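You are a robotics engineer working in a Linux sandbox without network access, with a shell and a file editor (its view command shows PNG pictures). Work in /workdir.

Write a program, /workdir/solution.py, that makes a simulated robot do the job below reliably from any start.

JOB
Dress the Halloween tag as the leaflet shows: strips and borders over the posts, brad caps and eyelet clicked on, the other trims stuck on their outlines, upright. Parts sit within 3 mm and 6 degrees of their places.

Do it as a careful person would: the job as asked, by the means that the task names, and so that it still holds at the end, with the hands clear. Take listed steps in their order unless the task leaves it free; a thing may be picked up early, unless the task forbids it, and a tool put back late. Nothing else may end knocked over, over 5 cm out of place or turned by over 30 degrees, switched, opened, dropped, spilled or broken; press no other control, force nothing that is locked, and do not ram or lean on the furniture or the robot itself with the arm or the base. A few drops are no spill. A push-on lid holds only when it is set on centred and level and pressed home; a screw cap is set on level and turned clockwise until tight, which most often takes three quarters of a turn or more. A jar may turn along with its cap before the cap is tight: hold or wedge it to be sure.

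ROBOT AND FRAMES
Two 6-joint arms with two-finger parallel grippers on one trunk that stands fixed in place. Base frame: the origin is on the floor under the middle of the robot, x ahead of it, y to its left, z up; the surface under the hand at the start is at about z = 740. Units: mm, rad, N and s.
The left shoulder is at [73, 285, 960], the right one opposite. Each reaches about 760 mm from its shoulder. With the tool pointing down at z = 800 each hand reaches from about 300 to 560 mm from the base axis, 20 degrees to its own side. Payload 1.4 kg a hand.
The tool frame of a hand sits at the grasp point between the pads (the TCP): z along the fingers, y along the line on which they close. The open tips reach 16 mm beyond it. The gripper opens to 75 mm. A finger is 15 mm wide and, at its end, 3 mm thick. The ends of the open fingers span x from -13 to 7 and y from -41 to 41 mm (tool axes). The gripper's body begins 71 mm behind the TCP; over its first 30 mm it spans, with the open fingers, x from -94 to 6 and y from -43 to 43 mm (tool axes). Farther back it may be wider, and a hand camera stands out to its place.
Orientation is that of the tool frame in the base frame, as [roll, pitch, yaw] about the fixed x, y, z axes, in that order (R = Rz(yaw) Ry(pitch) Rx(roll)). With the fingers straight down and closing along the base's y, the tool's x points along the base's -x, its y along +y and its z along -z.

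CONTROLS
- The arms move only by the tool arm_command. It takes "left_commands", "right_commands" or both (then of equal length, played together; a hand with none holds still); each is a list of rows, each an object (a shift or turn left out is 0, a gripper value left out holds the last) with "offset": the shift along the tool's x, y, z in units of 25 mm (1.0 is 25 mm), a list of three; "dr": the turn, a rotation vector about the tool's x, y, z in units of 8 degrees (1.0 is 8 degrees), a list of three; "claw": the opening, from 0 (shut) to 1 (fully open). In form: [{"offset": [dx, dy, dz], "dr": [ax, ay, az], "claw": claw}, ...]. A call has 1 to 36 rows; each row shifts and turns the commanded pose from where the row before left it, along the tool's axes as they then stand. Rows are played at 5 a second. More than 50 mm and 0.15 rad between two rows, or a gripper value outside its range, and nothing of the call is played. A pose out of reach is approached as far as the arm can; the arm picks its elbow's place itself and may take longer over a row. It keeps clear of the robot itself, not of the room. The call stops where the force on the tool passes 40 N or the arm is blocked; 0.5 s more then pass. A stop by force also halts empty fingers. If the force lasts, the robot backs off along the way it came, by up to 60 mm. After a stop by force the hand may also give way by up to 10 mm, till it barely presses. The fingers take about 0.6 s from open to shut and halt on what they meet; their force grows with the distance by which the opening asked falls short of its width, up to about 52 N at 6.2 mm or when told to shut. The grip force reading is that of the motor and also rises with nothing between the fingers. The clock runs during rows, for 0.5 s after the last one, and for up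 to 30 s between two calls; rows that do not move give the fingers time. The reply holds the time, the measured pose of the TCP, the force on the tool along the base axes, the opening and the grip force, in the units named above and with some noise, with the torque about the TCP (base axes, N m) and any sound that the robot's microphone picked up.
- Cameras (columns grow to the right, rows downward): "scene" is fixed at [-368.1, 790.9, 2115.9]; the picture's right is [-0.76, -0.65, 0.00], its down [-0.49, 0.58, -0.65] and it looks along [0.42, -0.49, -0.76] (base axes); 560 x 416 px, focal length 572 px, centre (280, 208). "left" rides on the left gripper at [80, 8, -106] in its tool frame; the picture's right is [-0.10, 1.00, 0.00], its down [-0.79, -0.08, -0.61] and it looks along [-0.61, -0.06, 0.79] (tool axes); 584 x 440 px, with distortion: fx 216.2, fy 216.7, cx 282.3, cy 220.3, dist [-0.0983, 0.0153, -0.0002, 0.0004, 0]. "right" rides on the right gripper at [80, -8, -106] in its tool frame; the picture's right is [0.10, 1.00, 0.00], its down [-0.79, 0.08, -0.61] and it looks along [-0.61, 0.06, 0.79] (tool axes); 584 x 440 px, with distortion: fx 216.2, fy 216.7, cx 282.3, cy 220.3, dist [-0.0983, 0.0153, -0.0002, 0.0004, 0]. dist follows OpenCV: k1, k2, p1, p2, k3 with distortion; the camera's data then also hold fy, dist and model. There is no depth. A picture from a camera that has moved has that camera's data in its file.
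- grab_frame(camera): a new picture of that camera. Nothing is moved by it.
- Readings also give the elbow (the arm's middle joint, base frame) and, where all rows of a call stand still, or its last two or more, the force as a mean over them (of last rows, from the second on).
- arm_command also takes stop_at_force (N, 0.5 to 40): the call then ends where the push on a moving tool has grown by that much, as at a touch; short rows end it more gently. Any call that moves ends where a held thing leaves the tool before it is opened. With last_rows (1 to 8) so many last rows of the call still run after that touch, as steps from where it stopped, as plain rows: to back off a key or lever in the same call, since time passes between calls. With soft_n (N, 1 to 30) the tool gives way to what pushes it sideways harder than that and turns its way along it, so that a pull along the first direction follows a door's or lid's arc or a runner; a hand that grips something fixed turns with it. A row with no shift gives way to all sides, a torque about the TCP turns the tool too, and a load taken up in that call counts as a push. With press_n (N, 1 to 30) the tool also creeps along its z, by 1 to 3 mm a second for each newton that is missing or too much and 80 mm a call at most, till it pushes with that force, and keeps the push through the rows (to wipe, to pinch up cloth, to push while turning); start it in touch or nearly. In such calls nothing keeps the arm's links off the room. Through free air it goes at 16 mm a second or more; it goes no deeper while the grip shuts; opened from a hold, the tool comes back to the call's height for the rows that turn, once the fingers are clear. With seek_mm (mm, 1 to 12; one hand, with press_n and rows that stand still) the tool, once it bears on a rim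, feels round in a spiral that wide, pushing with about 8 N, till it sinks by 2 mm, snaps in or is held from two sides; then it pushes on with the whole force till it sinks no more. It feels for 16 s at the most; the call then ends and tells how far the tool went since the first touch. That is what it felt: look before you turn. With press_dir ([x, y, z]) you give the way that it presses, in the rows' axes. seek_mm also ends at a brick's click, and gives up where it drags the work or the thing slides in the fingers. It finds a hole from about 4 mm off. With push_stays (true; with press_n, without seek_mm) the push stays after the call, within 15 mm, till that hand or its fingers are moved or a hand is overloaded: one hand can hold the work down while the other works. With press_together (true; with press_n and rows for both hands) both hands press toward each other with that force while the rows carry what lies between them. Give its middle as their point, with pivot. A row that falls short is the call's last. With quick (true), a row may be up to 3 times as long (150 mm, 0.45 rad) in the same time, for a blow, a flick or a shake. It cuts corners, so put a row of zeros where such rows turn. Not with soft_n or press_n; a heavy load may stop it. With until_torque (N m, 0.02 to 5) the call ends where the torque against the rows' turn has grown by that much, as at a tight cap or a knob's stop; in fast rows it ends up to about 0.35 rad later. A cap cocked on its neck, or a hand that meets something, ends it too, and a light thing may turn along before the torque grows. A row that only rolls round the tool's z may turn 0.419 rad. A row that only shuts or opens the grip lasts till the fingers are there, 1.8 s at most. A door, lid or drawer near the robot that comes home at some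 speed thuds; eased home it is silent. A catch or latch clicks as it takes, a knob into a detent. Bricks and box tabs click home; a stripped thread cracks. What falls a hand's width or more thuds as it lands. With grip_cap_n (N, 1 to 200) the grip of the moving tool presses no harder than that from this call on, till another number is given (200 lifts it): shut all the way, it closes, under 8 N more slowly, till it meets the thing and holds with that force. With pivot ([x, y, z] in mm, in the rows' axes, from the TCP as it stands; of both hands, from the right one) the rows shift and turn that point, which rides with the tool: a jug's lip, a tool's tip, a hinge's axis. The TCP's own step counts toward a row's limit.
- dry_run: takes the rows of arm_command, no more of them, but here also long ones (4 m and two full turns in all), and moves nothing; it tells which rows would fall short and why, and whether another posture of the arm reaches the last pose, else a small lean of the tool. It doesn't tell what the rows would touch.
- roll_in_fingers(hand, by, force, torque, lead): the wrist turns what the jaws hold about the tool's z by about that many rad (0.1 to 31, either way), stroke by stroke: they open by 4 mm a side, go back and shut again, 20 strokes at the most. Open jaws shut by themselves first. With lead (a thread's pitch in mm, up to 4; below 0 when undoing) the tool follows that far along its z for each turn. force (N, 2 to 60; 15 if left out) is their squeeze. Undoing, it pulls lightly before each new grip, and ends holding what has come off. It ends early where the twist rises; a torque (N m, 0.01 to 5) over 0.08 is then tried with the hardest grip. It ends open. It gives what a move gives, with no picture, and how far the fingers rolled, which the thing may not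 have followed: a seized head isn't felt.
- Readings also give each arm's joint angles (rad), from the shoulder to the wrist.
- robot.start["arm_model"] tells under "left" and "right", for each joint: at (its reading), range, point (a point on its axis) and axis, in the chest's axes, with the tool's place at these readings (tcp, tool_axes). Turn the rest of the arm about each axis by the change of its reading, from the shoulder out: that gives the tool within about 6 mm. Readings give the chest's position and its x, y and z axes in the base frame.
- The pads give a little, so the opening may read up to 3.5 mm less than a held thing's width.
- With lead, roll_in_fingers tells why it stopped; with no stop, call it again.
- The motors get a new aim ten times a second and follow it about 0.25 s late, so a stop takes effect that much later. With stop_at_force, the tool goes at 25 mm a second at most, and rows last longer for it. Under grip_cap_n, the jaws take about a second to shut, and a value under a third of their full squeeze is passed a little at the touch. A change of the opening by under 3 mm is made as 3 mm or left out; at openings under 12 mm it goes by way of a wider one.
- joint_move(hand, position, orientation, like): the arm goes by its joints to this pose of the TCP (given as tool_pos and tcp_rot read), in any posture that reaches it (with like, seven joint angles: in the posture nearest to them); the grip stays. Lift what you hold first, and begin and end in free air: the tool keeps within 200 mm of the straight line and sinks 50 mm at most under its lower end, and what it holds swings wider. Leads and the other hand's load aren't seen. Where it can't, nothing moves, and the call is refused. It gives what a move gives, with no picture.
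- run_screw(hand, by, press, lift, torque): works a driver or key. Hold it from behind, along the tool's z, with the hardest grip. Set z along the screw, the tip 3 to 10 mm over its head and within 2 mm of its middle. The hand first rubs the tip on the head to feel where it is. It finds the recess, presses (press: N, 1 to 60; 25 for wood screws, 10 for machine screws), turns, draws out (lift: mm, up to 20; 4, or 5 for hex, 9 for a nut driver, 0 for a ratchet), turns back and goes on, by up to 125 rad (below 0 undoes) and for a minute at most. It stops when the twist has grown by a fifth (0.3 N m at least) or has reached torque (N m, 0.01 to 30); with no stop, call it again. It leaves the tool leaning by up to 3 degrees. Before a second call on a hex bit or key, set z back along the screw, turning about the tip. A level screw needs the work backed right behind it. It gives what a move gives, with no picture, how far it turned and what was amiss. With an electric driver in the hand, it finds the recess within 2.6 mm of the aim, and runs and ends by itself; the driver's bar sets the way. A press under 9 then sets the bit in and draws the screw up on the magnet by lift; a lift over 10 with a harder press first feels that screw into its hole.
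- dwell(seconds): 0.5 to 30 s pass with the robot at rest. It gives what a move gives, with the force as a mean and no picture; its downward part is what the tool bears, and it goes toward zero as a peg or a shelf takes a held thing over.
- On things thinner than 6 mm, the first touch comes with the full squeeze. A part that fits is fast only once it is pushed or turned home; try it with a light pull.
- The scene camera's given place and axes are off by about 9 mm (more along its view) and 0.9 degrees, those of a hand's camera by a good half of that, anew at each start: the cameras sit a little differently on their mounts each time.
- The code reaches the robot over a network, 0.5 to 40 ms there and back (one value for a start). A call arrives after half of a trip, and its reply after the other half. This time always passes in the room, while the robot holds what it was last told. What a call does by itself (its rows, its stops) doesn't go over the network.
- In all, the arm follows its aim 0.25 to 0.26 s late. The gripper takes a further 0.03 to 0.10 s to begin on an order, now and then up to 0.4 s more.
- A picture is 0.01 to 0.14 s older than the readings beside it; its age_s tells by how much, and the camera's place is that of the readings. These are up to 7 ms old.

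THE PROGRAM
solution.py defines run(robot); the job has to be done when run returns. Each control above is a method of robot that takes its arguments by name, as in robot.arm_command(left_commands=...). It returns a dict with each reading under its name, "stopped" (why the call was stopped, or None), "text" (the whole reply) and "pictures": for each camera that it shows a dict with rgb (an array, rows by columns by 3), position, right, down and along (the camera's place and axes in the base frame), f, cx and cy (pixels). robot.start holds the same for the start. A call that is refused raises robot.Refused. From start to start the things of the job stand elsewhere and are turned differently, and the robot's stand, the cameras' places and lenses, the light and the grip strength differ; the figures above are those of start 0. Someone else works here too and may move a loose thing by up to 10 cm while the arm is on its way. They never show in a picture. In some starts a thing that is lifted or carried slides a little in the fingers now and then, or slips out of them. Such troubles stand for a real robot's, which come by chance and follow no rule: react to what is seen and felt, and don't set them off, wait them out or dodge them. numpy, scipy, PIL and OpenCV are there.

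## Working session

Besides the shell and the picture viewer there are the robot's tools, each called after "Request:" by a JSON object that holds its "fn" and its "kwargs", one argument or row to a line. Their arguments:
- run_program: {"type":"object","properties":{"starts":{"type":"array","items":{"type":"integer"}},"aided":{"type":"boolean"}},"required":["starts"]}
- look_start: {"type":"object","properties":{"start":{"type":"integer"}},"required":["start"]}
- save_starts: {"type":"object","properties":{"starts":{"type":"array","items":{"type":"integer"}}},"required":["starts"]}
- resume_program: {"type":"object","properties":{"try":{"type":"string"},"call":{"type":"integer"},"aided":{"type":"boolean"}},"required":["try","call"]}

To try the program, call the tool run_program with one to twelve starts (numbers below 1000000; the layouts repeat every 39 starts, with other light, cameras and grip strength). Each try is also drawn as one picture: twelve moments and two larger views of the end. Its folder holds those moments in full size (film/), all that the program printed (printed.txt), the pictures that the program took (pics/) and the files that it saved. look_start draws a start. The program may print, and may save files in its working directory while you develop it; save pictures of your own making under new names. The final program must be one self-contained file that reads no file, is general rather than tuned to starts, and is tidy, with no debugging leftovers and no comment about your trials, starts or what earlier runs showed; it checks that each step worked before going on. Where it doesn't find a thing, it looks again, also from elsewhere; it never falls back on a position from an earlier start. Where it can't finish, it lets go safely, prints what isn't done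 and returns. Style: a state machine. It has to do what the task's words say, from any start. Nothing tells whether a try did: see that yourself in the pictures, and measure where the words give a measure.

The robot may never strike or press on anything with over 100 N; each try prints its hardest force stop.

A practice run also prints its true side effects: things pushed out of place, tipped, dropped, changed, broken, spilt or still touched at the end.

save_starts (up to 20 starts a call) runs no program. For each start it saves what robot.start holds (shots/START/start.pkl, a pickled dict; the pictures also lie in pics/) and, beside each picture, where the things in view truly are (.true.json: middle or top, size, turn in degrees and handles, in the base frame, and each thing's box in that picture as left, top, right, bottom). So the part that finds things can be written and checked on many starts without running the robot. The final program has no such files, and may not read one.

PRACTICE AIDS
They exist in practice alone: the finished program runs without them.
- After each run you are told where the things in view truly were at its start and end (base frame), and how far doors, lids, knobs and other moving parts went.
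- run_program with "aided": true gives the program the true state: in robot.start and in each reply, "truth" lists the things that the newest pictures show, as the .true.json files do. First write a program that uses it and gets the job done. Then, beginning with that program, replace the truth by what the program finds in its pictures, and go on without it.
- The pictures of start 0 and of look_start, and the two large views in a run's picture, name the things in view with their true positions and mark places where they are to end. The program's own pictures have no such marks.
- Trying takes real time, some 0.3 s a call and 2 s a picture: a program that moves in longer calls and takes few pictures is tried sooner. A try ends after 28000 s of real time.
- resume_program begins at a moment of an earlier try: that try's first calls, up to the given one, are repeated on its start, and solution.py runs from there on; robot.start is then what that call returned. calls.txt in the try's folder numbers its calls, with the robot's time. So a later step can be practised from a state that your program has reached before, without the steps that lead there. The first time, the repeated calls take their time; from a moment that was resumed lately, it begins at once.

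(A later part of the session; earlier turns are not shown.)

```bash
cd /workdir; cat src/d_arm.py; cat dev/trace.py dev/x4.py
```

```text
# ---------------------------------------------------------------- one arm

JOINT_LOW = np.array([-2.583, -1.536, 0.035, -1.536, 0.035, -2.059])
JOINT_HIGH = np.array([3.019, 2.059, 3.054, 1.536, 3.107, 2.059])
UPPER_ARM, FOREARM, ELBOW_BEND, WRIST, TOOL = 264.0, 252.24, 0.2402, 74.0, np.array([44.0, 0.0, 166.3])
ELBOW_LEAST = 0.55                                      # a straighter arm cannot be steered
TRAIL = np.array([3, 13, 4.3, 2.6, 6, 4]) * 1e-3        # how far friction holds each joint behind its aim
DROOP = np.array([0, 3, 0, 0, 0, 0]) * 1e-3             # how far its weight takes it beyond
RELUCTANCE = np.array([50, 170, 50, 40, 40, 15])        # mm per rad: fine steering spares the stickiest joint
STIFFNESS = np.array([80, 80, 80, 10, 10, 10]) * 1e3    # N mm per rad
ROW_GRAIN = np.array([0.1] * 3 + [0.01 * DEG] * 3)      # the robot rounds each row to these steps
FULL_GAP, FREE_GRIP = 75.0, 200                         # the widest opening; the force that lifts the grip's limit
TAG_GUESS = (465.0, 30.0, 753.0)                        # the middle of the work area, in the base frame
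FINGERTIP = np.array([(0, 0, TIP)])

# What the readings do not tell: one vector of errors, learnt from pictures of the tag.
OFFSET, PLAY, SAG, BASE, MOUNT = slice(0, 6), slice(6, 12), slice(12, 15), slice(15, 21), slice(21, 27)
ERROR_SIZES = np.r_[[0.04] * 6, [0.0015] * 6, [0.004] * 3, [80, 80, 10], [0.02, 0.02, 0.08], [3.5, 3.5, 6], [0.006] * 3]


def spin(axis, angle):
    c, s = math.cos(angle), math.sin(angle)
    return np.array([[[1, 0, 0], [0, c, -s], [0, s, c]], [[c, 0, s], [0, 1, 0], [-s, 0, c]],
                     [[c, -s, 0], [s, c, 0], [0, 0, 1]]][axis])


def tool_turn(yaw, tilt=0.0, roll=0.0):
    """Fingers down, then leant: tilt swings them away from the camera, roll lowers one of them."""
    return spin(2, yaw) @ spin(0, roll) @ spin(1, -tilt) @ np.diag([-1.0, 1.0, -1.0])


def links(sign, q):
    """The tool's pose in the base frame, and each joint's axis and a point on it."""
    turn = spin(2, sign * q[0])
    points, axes = [np.array([60.0, -300.0 * sign, 960.0])], [sign * EZ] + [turn[:, 1]] * 3
    points.append(points[0] + 20 * turn[:, 0])
    for angle, link in zip(q[1:4], ((0, 0, UPPER_ARM), (-60, 0, 245), (0, 0, WRIST))):
        turn = turn @ spin(1, angle)
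        points.append(points[-1] + turn @ link)
    axes.append(sign * turn[:, 0])
    turn = turn @ spin(0, sign * (q[4] - math.pi / 2)) @ spin(2, sign * q[5])
    return frame(points[-1] + turn @ TOOL, turn), np.array(axes + [sign * turn[:, 2]]), np.array(points + points[-1:])


def joints_of(sign, pose):
    """Joint angles for a tool pose in the base frame, or None when the arm is too short."""
    wrist = pose[:3, 3] - pose[:3, :3] @ TOOL - (60.0, -300.0 * sign, 960.0)
    heading = math.atan2(wrist[1], wrist[0])
    turn = spin(2, -heading) @ pose[:3, :3]
    pitch = (math.atan2(turn[0, 2], turn[2, 2]) + 1) % (2 * math.pi) - 1
    out, up = math.hypot(wrist[0], wrist[1]) - WRIST * math.sin(pitch) - 20, wrist[2] - WRIST * math.cos(pitch)
    bend = (out * out + up * up - UPPER_ARM ** 2 - FOREARM ** 2) / (2 * UPPER_ARM * FOREARM)
    if abs(bend) > 1:
        return None
    elbow = math.acos(bend)
    shoulder = math.atan2(out, up) - math.atan2(FOREARM * math.sin(elbow), UPPER_ARM + FOREARM * bend)
    return np.array([sign * heading, shoulder, elbow + ELBOW_BEND, pitch - shoulder - elbow - ELBOW_BEND,
                     math.pi / 2 - sign * math.asin(np.clip(turn[1, 2], -1, 1)),
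                     sign * math.atan2(turn[1, 0], turn[1, 1])])


def weight_on_joints(q):
    """Rough gravity torque on shoulder, elbow and wrist, N m."""
    lean = np.sin(np.cumsum(q[1:4]) - (0, ELBOW_BEND, 0))
    return np.cumsum((lean * (8.5, 5.0, 1.0))[::-1])[::-1]


@functools.lru_cache(64)
def about_shoulder(sign, *six):
    hub = frame((60.0, -300.0 * sign, 960.0))
    return hub @ twist(np.array(six)) @ inv(hub)


def camera_given(picture):
    u, _, v = np.linalg.svd(np.array([picture["right"], picture["down"], picture["along"]]).T)
    return frame(picture["position"], u @ v)


class Setback(Exception):
    """Something has not gone as planned."""


class Arm:
    """Moves one hand to true poses in the tag's frame, and learns its own errors from what it sees."""

    def __init__(self, robot, side):
        self.robot, self.side, self.sign = robot, side, -1 if side == "left" else 1
        self.q, self.lag = None, np.zeros(6)
        self.aim_known = self.parked = self.snapped = self.taught = False
        self.note(robot.start)
        self.aim, self.commanded = self.q, links(self.sign, self.q)[0]
        self.given_mount = inv(self.commanded) @ camera_given(robot.start["pictures"][side])
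        self.start_over(inv(frame(TAG_GUESS)))

    def start_over(self, from_base):
        """Forget what was learnt, and begin from this guess of the base frame."""
        self.from_base, self.errors, self.cov = from_base, np.zeros(len(ERROR_SIZES)), np.diag(ERROR_SIZES ** 2)
        self.see_fingers(self.robot.start["pictures"][self.side], self.robot.start[self.side + "_finger_gap"])

    def note(self, reply):
        side = self.side
        self.reply = reply
        self.gap = reply[side + "_finger_gap"]
        self.snapped |= any(line.startswith("heard") and "snap" in line for line in reply.get("text", "").splitlines())
        self.moved_to(frame(reply[side + "_tool_pos"], Rotation.from_euler("xyz", reply[side + "_tcp_rot"]).as_matrix()))

    def moved_to(self, reading):
        """Take a new reading; the play of each joint is forgotten as it turns."""
        q = joints_of(self.sign, reading)
        if q is None:
            q = np.delete(self.reply[self.side + "_joint angles"], 2)
        if self.q is not None:
            keep, turned = np.ones(len(self.errors)), abs(q - self.q)
            keep[PLAY] = np.exp(-turned / 0.3 - np.minimum(turned * 2, 0.01))
            self.lag *= math.exp(-turned.max() / 0.15)
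            self.errors *= keep
            self.cov = self.cov * np.outer(keep, keep) + np.diag((1 - keep ** 2) * ERROR_SIZES ** 2)
        self.q = q

    def joint_errors(self, q, errors):
        return errors[OFFSET] + errors[PLAY] + np.r_[0, errors[SAG] * weight_on_joints(q), 0, 0]

    def base(self, errors=None):
        """The base frame as this arm finds it."""
        return self.from_base @ about_shoulder(self.sign, *(self.errors if errors is None else errors)[BASE])

    def pose_at(self, q, errors=None):
        errors = self.errors if errors is None else errors
        return self.base(errors) @ links(self.sign, q + self.joint_errors(q, errors))[0]

    def mount(self, errors=None):
        return self.given_mount @ twist((self.errors if errors is None else errors)[MOUNT])

    @property
    def pose(self):
        return self.pose_at(self.q)

    def joints_for(self, pose, margin=0.0):
        """The readings at which the tool truly has this pose, or None where it is out of reach."""
        q = joints_of(self.sign, inv(self.base()) @ pose)
        if q is None:
            return None
        q = q - self.joint_errors(q, self.errors)
        within = (q > JOINT_LOW + margin).all() and (q < JOINT_HIGH - margin).all() and q[2] > ELBOW_LEAST - 0.15 + 2 * margin
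        return q if within else None

    def rates(self, points, q):
        """How points that ride with the tool move with each joint: points by axes by joints."""
        tool, axes, pivots = links(self.sign, q)
        return np.cross(axes, carry(tool, points)[:, None] - pivots).transpose(0, 2, 1)

    def camera(self, errors=None):
        return self.pose_at(self.q, errors) @ self.mount(errors)

    def doubt(self, place):
        """For a pose that follows from the errors: its rates of change with them, and its covariance."""
        back, steps = inv(place(self.errors)), ERROR_SIZES * 1e-3
        rate = np.array([untwist(back @ place(self.errors + step)) for step in np.diag(steps)]).T / steps
        return rate, rate @ self.cov @ rate.T + spread(0.1, 0.03)

    def learn(self, place, pose, cov):
        """Take in that such a pose has turned out to be this one, with this covariance."""
        rate, doubt = self.doubt(place)
        gain = self.cov @ rate.T @ np.linalg.inv(doubt)
        for _ in range(3):
            self.errors = self.errors + gain @ untwist(inv(place(self.errors)) @ pose)
        self.cov = self.cov - gain @ (doubt - cov) @ gain.T

    def snap(self):
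        picture = self.robot.grab_frame(camera=self.side)["pictures"][self.side]
        self.moved_to(camera_given(picture) @ inv(self.given_mount))
        view = View(picture)
        view.pose = self.camera()
        view.hand = hand_blockers(self.pose, self.gap)
        return view

    def see_fingers(self, picture, gap):
        """Learn how the camera sits on its mount from the open fingers in its picture."""
        def place(errors):
            return inv(self.mount(errors))

        view, shape, doubt = View(picture), finger_shape(gap), self.doubt(place)[1]
        guess = place(self.errors)
        fit = max((view.fit(shape, guess, doubt, 14, frame(EZ * depth) @ guess) for depth in (0, -7, 7)),
                  key=lambda fit: fit.score)
        if fit.score > 0.45:
            self.learn(place, fit.pose, fit.cov)

    def see_tag(self, view, search=False, learn=True):
        """Correct the view's pose, and the errors, by the tag in the picture."""
        def place(errors):
            return inv(self.camera(errors))

        doubt = self.doubt(place)[1]
        reach = np.clip(2 + 2 * math.sqrt(doubt[:3, :3].trace()), 4, 10)
        starts = [None]
        if search:
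            starts += [view.fit(TAG_BODY, pose, spread(15, 4), 10).pose
                       for pose in view.scan(TAG_BODY, np.zeros(2), search, 0, np.arange(-15, 16, 3) * DEG, 3.0)]
        fit = max((view.fit(TAG, np.eye(4), doubt, reach if start is None else 4, start) for start in starts),
                  key=lambda fit: fit.count)
        if fit.score < (0.56 if search else 0.48) or fit.count < (150 if search else 40):
            return None
        correction = inv(fit.pose)
        if learn:
            self.learn(place, inv(correction @ view.pose), fit.cov)
        view.pose = correction @ view.pose
        view.hand = hand_blockers(view.pose @ inv(self.mount()), self.gap)
        return fit

    def rows_to(self, goals):
        """Rows through these joint aims, as finely as the robot takes them, and the pose that they lead to."""
        rows, pose = [], self.commanded
        for q in goals:
            step = untwist(inv(pose) @ links(self.sign, q)[0])
            step = np.round(step / ROW_GRAIN) * ROW_GRAIN
            rows.append({"offset": (step[:3] / 25).tolist(), "dr": (step[3:] / (8 * DEG)).tolist()})
            pose = pose @ twist(step)
        return rows, pose

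    def allows(self, goals):
        """Whether the robot itself would let the arm go through these joint angles."""
        rows = self.rows_to(goals[::-1 - len(goals) // 36][::-1])[0]
        try:
            return "every row is in reach" in self.robot.dry_run(**{self.side + "_commands": rows})["text"]
        except self.robot.Refused:
            return False

    def play(self, aims, gap=None, **options):
        """Send the arm through these joint aims, in steps that keep within a row's limits."""
        steps, self.parked = [], False
        for start, end in zip((self.aim, *aims), aims):
            whole = untwist(inv(links(self.sign, start)[0]) @ links(self.sign, end)[0])
            count = int(max(norm(whole[:3]) / 42, norm(whole[3:]) / 0.128, abs(end - start).max() / 0.16)) + 1
            steps += list(np.linspace(start, end, count + 1)[1:])
        while steps:
            (rows, commanded), aim, steps = self.rows_to(steps[:36]), steps[:36][-1], steps[36:]
            if gap is not None:
                rows[0]["claw"] = float(np.clip(gap / FULL_GAP, 0, 1))
            self.note(self.robot.arm_command(**{self.side + "_commands": rows}, **options))
            self.aim, self.commanded = aim, commanded
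            if self.reply["stopped"]:
                self.aim, self.commanded, self.aim_known = self.q, links(self.sign, self.q)[0], False
                raise Setback(self.reply["stopped"])

    def renew_aim(self):
        """At the start and after a stop, tell the robot the aim in full.  For free air only."""
        if not self.aim_known:
            with contextlib.suppress(self.robot.Refused):
                self.note(self.robot.joint_move(hand=self.side, position=self.commanded[:3, 3].tolist(),
                                                orientation=Rotation.from_matrix(self.commanded[:3, :3]).as_euler("xyz").tolist()))
                self.aim_known = not self.reply["stopped"]

    def follow(self, goals, gap=None, rest=0):
        """Go through these joint angles, each joint aiming ahead by what its friction costs."""
        path = np.array([self.q, *goals])
        index = np.arange(len(path))
        ahead = path[np.minimum(index + 2, index[-1])] - path[np.maximum(index - 2, 0)]
        aims = path - DROOP + self.lag + TRAIL * np.clip(ahead / 3e-3, -1, 1)
        self.play([*aims, *[aims[-1]] * rest], gap)

    def glide(self, *poses, pitch=2.5, gap=None, rest=0):
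        """Go straight from pose to pose, so many mm a row, as far as they are in reach."""
        goals = []
        for start, end in zip((self.pose, *poses), poses):
            count = int(max(norm(end[:3, 3] - start[:3, 3]) / pitch, norm(rotvec(inv(start) @ end)) / 0.06)) + 1
            goals += [self.joints_for(blend(start, end, (k + 1) / count)) for k in range(count)]
        self.follow([q for q in goals if q is not None] or [self.q], gap, rest)

    def miss(self, pose, points):
        """How far points of the tool are from where this pose puts them: sideways and in height."""
        apart = carry(self.pose, points) - carry(pose, points)
        return np.linalg.norm(apart[:, :2], axis=1).max(), abs(apart[:, 2]).max()

    def steer(self, pose, points=FINGERTIP, sideways=1.0, height=1.0, tries=4):
        """Correct the pose in small steps until these points of the tool are close enough."""
        points = np.r_[points, points.mean(0) + 10 * np.r_[np.eye(3), -np.eye(3)]]
        for _ in range(tries):
            if (np.array(self.miss(pose, points[:-6])) < (sideways, height)).all():
                return
            wanted = (carry(pose, points) - carry(self.pose, points)).ravel()
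            rates = (self.base()[:3, :3] @ self.rates(points, self.q)).reshape(-1, 6)
            step = np.linalg.solve(rates.T @ rates + np.diag(RELUCTANCE ** 2) * len(points), rates.T @ wanted)
            goal = self.q + step
            self.follow([goal])
            self.lag = np.clip(self.lag + 0.35 * (goal - self.q), -TRAIL / 2, TRAIL / 2)

    def push(self, point, forces):
        """Press down at this point of the tool with each force in turn: the soft joints are the spring."""
        give = -self.rates(np.array([point]), self.q)[0, 2] / STIFFNESS
        self.play([self.q + give * force for force in forces])

    def grip(self, gap, force=None):
        options = {} if force is None else {"grip_cap_n": force}
        self.play([self.aim] * (1 if gap or force == FREE_GRIP else 3), gap, **options)


# ---- development wrapper
import os,re,sys,time,pickle,builtins,traceback
np.set_printoptions(precision=1,suppress=True,linewidth=220)
LOGF=open('trace.txt','w'); VIEWS=[]; SUM=[]; T0=time.time(); CTX={}
def log(*a): builtins.print(*a,file=LOGF,flush=True)
def print(*a): log('!!',*a); SUM.append(' '.join(map(str,a))[:150])
def ytr(T):
    y=T[:3,1]; roll=math.asin(y[2]); yaw=math.atan2(-y[0],y[1]); M=(spin(2,yaw)@spin(0,roll)).T@T[:3,:3]; return '%d/%d/%d'%(round(yaw/DEG),round(math.atan2(M[0,2],-M[2,2])/DEG),round(roll/DEG))
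def six(T): return untwist(T)*(1,1,1,57.3,57.3,57.3)
class Robo:
    def __init__(s,r): s.r=r; s.start=r.start; s.Refused=r.Refused; s.n=0; s.t=0; s.truth=None
    def __getattr__(s,name):
        def call(**k):
            if time.time()-T0>LIMIT: raise TimeoutError
            s.n+=1; t=time.time(); r=getattr(s.r,name)(**k)
            if r.get('truth') and name=='grab_frame': s.truth=r['truth']
            if name in('arm_command','joint_move'):
                dt=r['t']-s.t; s.t=r['t']; h=[l for l in r['text'].splitlines() if l.startswith('heard')]
                if h or r['stopped']: log('   call',s.n,h,r['stopped'])
                if time.time()-t>25*dt+20: log('   SLOW call',s.n,'%.0f s for %.1f'%(time.time()-t,dt))
            if name=='dry_run' and 'every row is in reach' not in r['text']: log('   dry',r['text'][:300])
            return r
        return call
def wrap(cls,name,after):
    f=getattr(cls,name)
    def g(s,*a,**k):
        r=f(s,*a,**k); after(s,r,*a,**k); return r
    setattr(cls,name,g)
def truth_of(job,item):
    if not job.robot.truth or 'org' not in CTX: return ''
    T=[(norm(np.array(t['centre'])-CTX['org']-item.middle),t) for t in job.robot.truth if t['name'].split()[-1]==item.kind.name.split()[-1]]
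    if not T: return ''
    t=min(T,key=first)[1]; mid=EZ*(11 if item.kind is EYELET else item.kind.height/2)
    return 'TRUE-est %s yaw %d tilt %d'%(np.array(t['centre'])-CTX['org']-carry(item.pose,mid),t['yaw'],t['tilt'])
def after_look(job,view,*a,**k):
    VIEWS.append(dict(n=job.robot.n,side=job.arm.side,state=CTX['state'],pose=view.pose.copy(),focal=view.focal,centre=view.centre,dist=view.dist,mount=job.arm.mount(),gap=job.arm.gap,tool=job.arm.pose,anchored=view.anchored,q=job.arm.q.copy(),errors=job.arm.errors.copy(),from_base=job.arm.from_base,given_mount=job.arm.given_mount,learn=(a[0] if a else k.get('learn',True)),
        items=[(i.kind.name,i.pose.copy(),i.placed) for i in job.bench.items],held=job.hold and job.item.kind.name,fits=[]))
    log('   look #%d %s tag=%s tool %s %s'%(job.robot.n,job.arm.side[0],CTX.get('tag'),job.arm.pose[:3,3],ytr(job.arm.pose)))
wrap(Job,'look',after_look)
_st=Arm.see_tag
def see_tag(s,view,*a,**k):
    before=view.pose@inv(s.mount()); f=_st(s,view,*a,**k); d=carry(view.pose@inv(s.mount()),(0,0,TIP))-carry(before,(0,0,TIP))
    CTX['tag']=f and '%.2f/%d d%s'%(f.score,f.count,d); return f
Arm.see_tag=see_tag
def after_fit(b,f,view,item,cov,slack):
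    if VIEWS: VIEWS[-1]['fits'].append((item.kind.name,f.pose.copy(),f.score,f.count))
    log('     fit %s %.2f/%.2f/%d moved %s -> %s lean %.1f yaw %.1f'%(item.kind.name,f.score,f.weakest,f.count,f.pose[:3,3]-item.pose[:3,3],f.pose[:3,3],lean_of(f.pose)/DEG,yaw_of(f.pose)/DEG))
wrap(Bench,'fit',after_fit)
wrap(Bench,'confirm',lambda b,r,view,item:log('     confirm',r,item.kind.name,item.pose[:3,3],'lean %.0f yaw %.0f'%(lean_of(item.pose)/DEG,(math.atan2(item.pose[1,2],item.pose[0,2]) if item.kind.round else yaw_of(item.pose))/DEG),truth_of(CTX['job'],item)))
wrap(Job,'see_hold',lambda j,r,*a,**k:log('     hold',r,six(j.hold.pose)[:3],'anchors',carry(j.item.pose,j.item.kind.anchors)[:2].ravel(),'gap',j.arm.gap,truth_of(j,j.item)))
wrap(Job,'fault',lambda j,r,view,place:log('     fault',place.kind.name,r and round(r,2),truth_of(j,place.item or j.item)))
_steer=Arm.steer
def steer(s,pose,points=FINGERTIP,*a):
    n=s.robot.n; m=s.miss(pose,points); _steer(s,pose,points,*a); log('     steer %d: %s -> %s'%(s.robot.n-n,np.array(m),np.array(s.miss(pose,points))))
Arm.steer=steer
def state_wrap(name):
    f=getattr(Job,name)
    def g(j):
        CTX['state']=name; CTX['job']=j; x=''
        if name=='approach': p=j.plan; x='%s %s at %s %s gap %.0f cost %.1f to %s %s'%(j.item.kind.name,p.arm.side,p.pick.tool[:3,3],ytr(p.pick.tool),p.pick.gap,p.cost,p.place.fix.name,p.place.pose[:3,3])
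        if name in('seat','lay'): x='goal %s %s open %.0f'%(j.goal[:3,3],ytr(j.goal@inv(j.hold.pose)),j.opening)
        if name=='choose': x=' '.join('%s(%d,%d,%d)'%(i.kind.name[:3],*i.pose[:2,3],lean_of(i.pose)/DEG) for i in j.bench.items if i.kind.round and not i.placed); x=x*(x!=CTX.get('x')); CTX['x']=x or CTX.get('x')
        log('[%d t%.0f r%.0f c%.0f] %s %s'%(j.robot.n,j.robot.t,time.time()-T0,time.process_time(),name.upper(),x)); return f(j)
    setattr(Job,name,g)
MOVES=[]
_play=Arm.play
def play(s,aims,gap=None,**k):
    d=dict(n=s.robot.n,side=s.side,q0=s.q.copy(),aim0=s.aim.copy(),aims=np.array(aims),state=CTX.get('state'),gap=s.gap,t0=s.robot.t); MOVES.append(d); t=time.time()
    try: _play(s,aims,gap,**k)
    finally: d.update(q1=s.q.copy(),real=time.time()-t,t1=s.robot.t,force=s.reply[s.side+'_force'],stopped=s.reply.get('stopped'))
Arm.play=play
_choose=Job.choose
def choose(j):
    todo=[p for p in j.places if p.item is None]
    if todo and todo[0].tries>=DEVTRIES:
        print('DEV skip',todo[0].kind.name); j.places.remove(todo[0]); SKIPPED.append(todo[0].kind.name)
    return _choose(j)
Job.choose=choose; SKIPPED=[]; DEVTRIES=9
for st in State:
    if st is not State.DONE: state_wrap(st.name.lower())
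LIMIT=3800
def run(robot):
    m=re.search(r'start(\d+)',os.getcwd()); sys.path.insert(0,'/workdir/tools')
    if m:
        from lay import ORG
        CTX['org']=ORG[int(m.group(1))%39]
    job=Job(Robo(robot)); CTX['start']=int(m.group(1)) if m else 0
    if 'setup' in globals(): setup(job,CTX['start'])
    try: job.run()
    except TimeoutError: SUM.insert(0,'TIMEOUT')
    except Exception: log(traceback.format_exc()); SUM.append(traceback.format_exc()[-600:])
    finally:
        pickle.dump(VIEWS,open('views.pkl','wb')); pickle.dump(MOVES,open('moves.pkl','wb'))
        builtins.print('\n'.join([k+(' x%d'%SUM.count(k))*(SUM.count(k)>1) for k in dict.fromkeys(SUM)][:10])); builtins.print('calls %d sim %.0f real %.0f cpu %.0f'%(job.robot.n,job.robot.t,time.time()-T0,time.process_time()),'tries',[p.tries for p in job.places])

LIMIT=1100
def fake(job,keep):
    for p in job.places:
        if not any(k in p.kind.name for k in keep) and (p.fix is Fix.POSTS or p.kind is CAP): job.bench.items.append(Item(p.kind,p.pose,0.0,True))
    job.places=[p for p in job.places if any(k in p.kind.name for k in keep)]
def setup(job,start): fake(job,('cat','bat','label','rosette','eyelet'))
```

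```bash
cd /workdir; cat src/g_plan.py; ls runs | tail -20
```

```text
# ---------------------------------------------------------------- planning a move

class Fix(enum.Enum):
    POSTS = "over its posts"
    CLICK = "clicked on"
    GLUE = "stuck on"
    NONE = "set aside"


@dataclass(eq=False)
class Place:
    """Where a part is to go, and how it is fixed there."""
    kind: Kind
    pose: np.ndarray
    fix: Fix
    item: Item = None
    tries: int = 0


def leaflet():
    """The places in the order of the leaflet."""
    return [Place(STRIP, flat(-12, -50, 0), Fix.POSTS), Place(STRIP, flat(-12, 50, 0), Fix.POSTS),
            Place(BONES, flat(76, 0, 3), Fix.POSTS), Place(PUMPKINS, flat(-100, 0, 3), Fix.POSTS),
            *(Place(CAP, flat(*post, 6), Fix.CLICK) for post in POSTS),
            Place(CAT, flat(33, 0, 0), Fix.GLUE), Place(BAT, flat(48.7, -10, 5), Fix.GLUE),
            Place(POISON, flat(-20, 20.5, 0), Fix.GLUE), Place(VENOM, flat(-20, -20.5, 0), Fix.GLUE),
            *(Place(kind, flat(-59, y, 0), Fix.GLUE) for kind, y in zip(ROSETTES, (28, 0, -28))),
            Place(EYELET, flat(*EYELET_HOLE, 0), Fix.CLICK)]


@dataclass(eq=False)
class Hold:
    pose: np.ndarray        # of the part, in the tool's frame
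    width: float
    cost: float = 0.0


@dataclass
class Stance:
    cost: float
    tool: np.ndarray
    gap: float              # how far the fingers may open there


@dataclass
class Plan:
    cost: float
    arm: Arm
    hold: Hold
    pick: Stance
    place: Place


TILTS = (-33, -26, -17, -8, 0, 8, 16, 22, 28, 34, 39, 44, 48)       # degrees; beyond them the hand meets the ground
PAD = pairs(7, TIP, -7, TIP, -32, -13, 7, -13)                      # a finger's inner face, in the tool's x and z
PAD_EDGES = ConvexHull(PAD).equations
PAD_SPOTS = np.stack(np.meshgrid(np.arange(-10, 9, 0.5), np.arange(4, 18, 0.2)), -1).reshape(-1, 2)
PICK_GAPS = ((14, 3, 0.0), (14, 1, 0.3), (10, 1, 0.7), (6, 1, 1.8), (3, 0, 4.0))    # opening beyond the width, margin, cost
PUT_GAPS = ((11, 2, 0.0), (7, 2, 0.05), (7, 1, 0.2), (4, 1, 0.7), (3, 0, 1.5))
ENGAGED = 8.0           # a part whose holes are this low on the posts may be let go
HOVER = 22.0
LYING = {kind: 92 if kind is EYELET else 90 for kind in (CAP, EYELET, *ROSETTES)}     # degrees of lean


def cheapest(options):
    return min(filter(None, options), key=lambda option: option.cost, default=None)


def tilt_cost(degrees):
    return ((degrees - 6) / 30) ** 2


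def strain(q):
    """How awkward the arm stands."""
    near = np.maximum(0.25 - np.minimum(q - JOINT_LOW, JOINT_HIGH - q), 0).sum()
    return (max(0.0, 1.05 - q[2]) / 0.28) ** 2 + 4 * near + 0.2 * abs(q[5]) + 0.3 * abs(q[4] - math.pi / 2)


def upward(tilt):
    """The vertical in the x and z of a tool that is tilted by so many degrees."""
    return -np.array([math.sin(tilt * DEG), math.cos(tilt * DEG)])


@functools.lru_cache(None)
def pad_spot(wall, tilt, *floors):
    """Where on the pads the middle of a part's wall lies best, and what the rest of the wall costs.

    The tool has this tilt against the part.  Each floor is a tilt against the ground and how far
    below the middle of the wall the fingers may then reach.
    """
    spots = PAD_SPOTS
    for against, depth in floors:
        spots = spots[(spots @ upward(against)) - (PAD @ upward(against)).min() <= depth]
    if not len(spots):
        return None, math.inf
    samples = spots[:, None] + np.linspace(-0.5, 0.5, 7)[:, None] * (wall[1] - wall[0]) * upward(tilt)
    inside = -1.5 * np.log(np.exp((samples @ PAD_EDGES[:, :2].T + PAD_EDGES[:, 2]) / 1.5).sum(-1))
    cover = (1 - np.exp(-np.maximum(inside + 1, 0) / 2.5)).mean(1)
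    x, z = spots[cover.argmax()]
    return np.array([x, 0, z]), 0.5 / max(cover.max() - 0.12, 1e-3)


def slants(place):
    """By how many degrees a part may lean when it is brought to this place."""
    if place.fix is Fix.NONE:
        return (0, 5, -5, 9, -9) + (15, -15, 22, -22) * (lean_of(place.pose) < 0.1) if place.kind.round else (0,)
    return (0, 3, -3, 6, -6) if place.fix is Fix.POSTS else (0, 7, 10, 12, 14, 16, 18) if place.kind is EYELET else (0,)


def standing(kind, lean):
    """How high the middle of its wall lies when a round part leans by so many degrees."""
    return float(((EZ * np.mean(kind.wall) - kind.corners) @ tipped(lean)[2]).max())


@functools.lru_cache(None)
def flat_holds(kind):
    middle, holds = np.mean(kind.wall), []
    rolls = (0, 4, -4, 7, -7, 10, -10, 13, -13, 16, -16) if kind.tips < 0 else (0,)
    for (x, y, heading, width), flip, tilt, roll, lift in itertools.product(kind.grips, (-90, 90), TILTS, rolls, (0, 1.7)):
        spot, cost = pad_spot(kind.wall, tilt, (tilt, middle - kind.tips - lift))
        if cost < 5:
            turn = tool_turn((heading + flip) * DEG, tilt * DEG, roll * DEG)
            tool = frame((x, y, middle - width / 2 * abs(turn[2, 1])) - turn @ spot, turn)
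            holds.append(Hold(inv(tool), width, cost + 2 * tilt_cost(tilt) + abs(roll) / 5 + math.hypot(x, y) / 25))
    return sorted(holds, key=lambda hold: hold.cost)


@functools.lru_cache(None)
def round_holds(kind, lean, goal_lean, final, leans):
    """Holds that take a round part from one lean to another; all angles in degrees."""
    middle, holds = np.mean(kind.wall), {}
    for tilt, sign, goal_sign, slant, lift in itertools.product(TILTS, (1, -1), (1, -1), leans, (0, 2.0, 4.0)):
        against = (tilt + sign * lean + 180) % 360 - 180
        put_tilt = (against - goal_sign * goal_lean - slant + 180) % 360 - 180
        if TILTS[0] - 1 <= put_tilt <= TILTS[-1] + 1:
            depth = middle - kind.tips if final else standing(kind, goal_sign * goal_lean + slant) - 1.5
            spot, cost = pad_spot(kind.wall, against, (tilt, standing(kind, lean) - 1.5 - lift), (put_tilt, depth))
            if cost < 5:
                turn = tool_turn(0, against * DEG)
                hold = Hold(inv(frame(EZ * middle - turn @ spot, turn)), 2 * kind.radius,
                            cost + tilt_cost(tilt) + tilt_cost(put_tilt))
                holds.setdefault((against, *spot), hold)
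    return sorted(holds.values(), key=lambda hold: hold.cost)


def resting(kind, x, y, lean=0, heading=0.0):
    """The place of a part that is set aside on the board."""
    turn = tipped(lean, heading)
    return Place(kind, frame((x, y, BOARD_Z + standing(kind, lean)) - turn @ EZ * np.mean(kind.wall), turn), Fix.NONE)


class Planner:
    """Chooses the hand, the hold and the poses that bring one part toward its place."""

    def __init__(self, arms, bench, item, margin=0.06):
        self.arms, self.item, self.kind, self.margin = arms, item, item.kind, margin
        self.poses = {arm: arm.pose for arm in arms}
        self.relief = Relief(bench.bodies(but=item), arms[0].base())
        self.spins = np.array([flat(0, 0, 0, turn * DEG) for turn in range(0, 360, 15 if self.kind.round else 360)])
        self.here = Place(self.kind, item.pose, Fix.NONE)
        if self.kind.round:
            lean = round(lean_of(item.pose) / DEG) * is_propped(item.pose) or 90 * round(lean_of(item.pose) / DEG / 90)
            turn = tipped(LYING[self.kind] if lean == 90 else lean, math.atan2(item.pose[1, 2], item.pose[0, 2]) * (0 < lean < 180))
            self.here.pose = frame(item.middle - turn @ self.kind.middle, turn)
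        self.pick, self.put, self.direct = map(functools.lru_cache(None), (self.pick, self.put, self.direct))

    def stance(self, arm, tools, costs, width, gaps, room, rise=0.0):
        """The best of these tool poses that is in reach and clear, if need be by rising.

        It is better for being like the pose that the hand has, and worse for being like one that has failed.
        """
        def like(other):
            apart = np.linalg.norm(tools[:, :3, 3] - other[:3, 3], axis=1)
            return np.exp(((tools[:, :3, :3] * other[:3, :3]).sum((1, 2)) - 3) / 0.12 - (apart / 90) ** 2)

        options, best = [], None
        costs = costs + 0.6 * (1 - like(self.poses[arm])) + 2.5 * sum(map(like, self.item.failed))
        for k in np.flatnonzero((tools[:, 2, 2] < -0.6) & (abs(tools[:, 2, 1]) < 0.45)):
            q = arm.joints_for(tools[k], self.margin)
            if q is not None:
                options.append((costs[k] + strain(q) + self.kind.round * abs(tools[k, 2, 1]) * 8, tools[k]))
        for cost, tool in sorted(options, key=first):
            if best and cost > best.cost:
                break
            lack = max(0.0, room - self.relief.room(tool, width, 0))
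            if lack <= rise and arm.joints_for(shifted(tool, EZ * HOVER), self.margin / 2) is not None:
                for extra, margin, price in gaps:
                    needed = max(lack, room - self.relief.room(tool, min(width + extra, FULL_GAP), margin))
                    if needed <= rise:
                        best = cheapest([best, Stance(cost + price + 0.2 * needed, shifted(tool, EZ * needed), width + extra)])
                    if needed <= lack:
                        break
        return best

    def pick(self, arm, hold, place, askew=False):
        """Where the tool must stand to take the part."""
        turns = [about(self.kind.middle, EX * roll * DEG) for roll in ((0, 8, -8, 16, -16) if askew else (0,))]
        tools = np.concatenate([place.pose @ self.spins @ turn @ inv(hold.pose) for turn in turns])
        return self.stance(arm, tools, 0.0, hold.width, PICK_GAPS, 0.8)

    def put(self, arm, hold, place, lenient=False):
        """Where the tool must stand for the part to be at its place; once it is held, less room will do."""
        kind, back, room = self.kind, inv(hold.pose), -0.3 if lenient else 0.6
        closing = unit(back[:3, 1] * (1, 1, 0))
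        axis = closing if kind.round else np.cross(closing, EZ)
        upright = place.pose @ self.spins @ flat(0, 0, 0, math.atan2(closing[0], closing[1]) * kind.round)
        poses = np.concatenate([upright @ about(kind.anchors.mean(0), axis * slant * DEG) for slant in slants(place)])
        if place.fix is Fix.NONE:
            poses[:, 2, 3] = 0.3 + carry(place.pose, kind.corners)[:, 2].min() - (poses[:, 2, :3] @ kind.corners.T).min(1)
        rise = 3.0 if place.fix is Fix.NONE else 2.0 * (lenient and place.fix is Fix.GLUE)
        if place.fix is Fix.POSTS:
            poses[:, 2, 3] += 1.5
            rise, room = ENGAGED - 1.5 - place.pose[2, 3], room + 0.6
        return self.stance(arm, poses @ back, np.abs(slants(place)).repeat(len(upright)) / 5, hold.width, PUT_GAPS, room, rise)

    def direct(self, start, place):
        """The best single move from one place to another, or None."""
        kind, best = self.kind, None
        leans = (round(lean_of(end.pose) / DEG) for end in (start, place))
        askew = kind.round and start is self.here and place.fix is Fix.NONE and lean_of(start.pose) < 45 * DEG
        holds = round_holds(kind, *leans, place.fix is not Fix.NONE, slants(place)) if kind.round else flat_holds(kind)
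        for hold, arm in itertools.product(holds, self.arms):
            if best and hold.cost > best.cost - 1.0:
                break
            pick = self.pick(arm, hold, start, askew)
            put = pick and self.put(arm, hold, place)
            if put:
                best = cheapest([best, Plan(hold.cost + pick.cost + put.cost + 0.3 * arm.parked, arm, hold, pick, place)])
        return best

    def spots(self):
        """Free spots on the board, the handiest first."""
        grid = np.stack(np.meshgrid(np.arange(-150, 130, 10), np.arange(-290, 300, 10)), -1).reshape(-1, 2)
        around = np.concatenate([ring(radius, 2 * radius) for radius in range(2, 31, 4)])
        free, spots = grid[(self.relief.height(grid[:, None] + around) == BOARD_Z).all(1)], []
        for spot in sorted(free, key=lambda spot: norm(spot) + 0.5 * norm(spot - self.item.middle[:2])):
            if all(norm(spot - other) > 55 for other in spots):
                spots.append(spot)
        return spots[:8]

    def rests(self):
        """Places where the part may be set aside, in groups, each with where it would have to go next."""
        kind = self.kind
        if not kind.round:
            stands = [Place(kind, flat(x, y, STAND_Z), Fix.NONE) for owner, x, y in STANDS if owner is kind]
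            for group in (stands, *([resting(kind, *spot, 0, yaw * DEG) for yaw in (0, 45, -45, 90, -90)] for spot in self.spots)):
                yield [(rest, None) for rest in group if norm(rest.pose[:3, 3] - self.item.pose[:3, 3]) > 8
                       and self.relief.over(carry(rest.pose, kind.filling * 1.1), 3) > -0.5]
            return
        if kind is not EYELET and lean_of(self.item.pose) < 125 * DEG:
            yield from ([(resting(kind, *spot), None)] for spot in self.spots)
        for spot in self.spots:
            upright = None if kind is EYELET else resting(kind, *spot)
            yield [(resting(kind, *spot, LYING[kind], heading * DEG), upright) for heading in range(0, 360, 30)]

    def by_rest(self, reach, place):
        """The best move to a rest from which the part can go on; reach gives the move to a rest."""
        def onward(*stops):
            stops = list(filter(None, stops))
            plans = (self.direct(a, b) for a, b in zip(stops, stops[1:]))
            return sum(plan.cost if plan else math.inf for plan in plans)

        found = []
        for group in self.rests():
            ahead = [(onward(rest, then, place), rest) for rest, then in group if then is None or reach(rest)]
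            plans = [(cost, reach(rest)) for cost, rest in ahead if cost < math.inf]
            found += filter(None, [cheapest(replace(plan, cost=plan.cost + cost) for cost, plan in plans if plan)])
            if len(found) == 4:
                break
        return cheapest(found)

    def plan(self, place):
        """The next move; where the direct one is awkward, a way over a rest is weighed against it."""
        plan = self.direct(self.here, place)
        if plan and (plan.cost < 10.5 or self.kind.round):
            return plan
        return cheapest([plan, self.by_rest(lambda rest: self.direct(self.here, rest), place)])

    def again(self, old, place):
        """The next move after a closer look; the rest that was chosen stays, if it is still free and needed."""
        rest = old.place
        if rest is not place and self.relief.over(carry(rest.pose, self.kind.filling), 5) > -1:
            plan = self.direct(self.here, rest)
            if plan and not (self.kind.round and self.direct(self.here, place)):
                return plan
        return self.plan(place)

    def aside(self, arm, hold, place):
        """Where a part that is in the hand can be set aside."""
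        def reach(rest):
            put = self.put(arm, hold, rest)
            return put and Plan(put.cost, arm, hold, None, rest)

        return self.by_rest(reach, place)


def viewpoint(arms, relief, point, turn):
    """A hand and a pose from which its camera looks at a point, if it can from a side turned by so much."""
    options = []
    for arm, yaw, tilt, distance in itertools.product(arms, range(-90, 91, 30), (-10, 5, 20, 35), (200, 240)):
        away = point - carry(arm.base(), (60, -300 * arm.sign, 0))
        rotation, mount = tool_turn(math.atan2(away[1], away[0]) + yaw * DEG, tilt * DEG), arm.mount()
        tool = frame(point - rotation @ (mount[:3, 2] * distance + mount[:3, 3]), rotation)
        tool = raised(tool, np.r_[BODY_SKIN, FINGERTIP], relief.highest + 18)
        q = arm.joints_for(tool, 0.1)
        if q is not None and relief.room(tool, FULL_GAP, 5) > 8:
            cost = strain(q) + abs(yaw - turn) / 40 + tilt / 20 + distance / 50 + 0.5 * arm.parked
            options.append((cost, arm, tool))
    return min(options, key=first, default=(0, None, None))[1:]
038_start39
038_start78
039_start390
039_start393
039_start394
039_start399
039_start402
039_start403
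039_start406
039_start407
039_start410
039_start411
039_start420
039_start426
040_start390
040_start393
040_start399
040_start406
040_start410
040_start420
```

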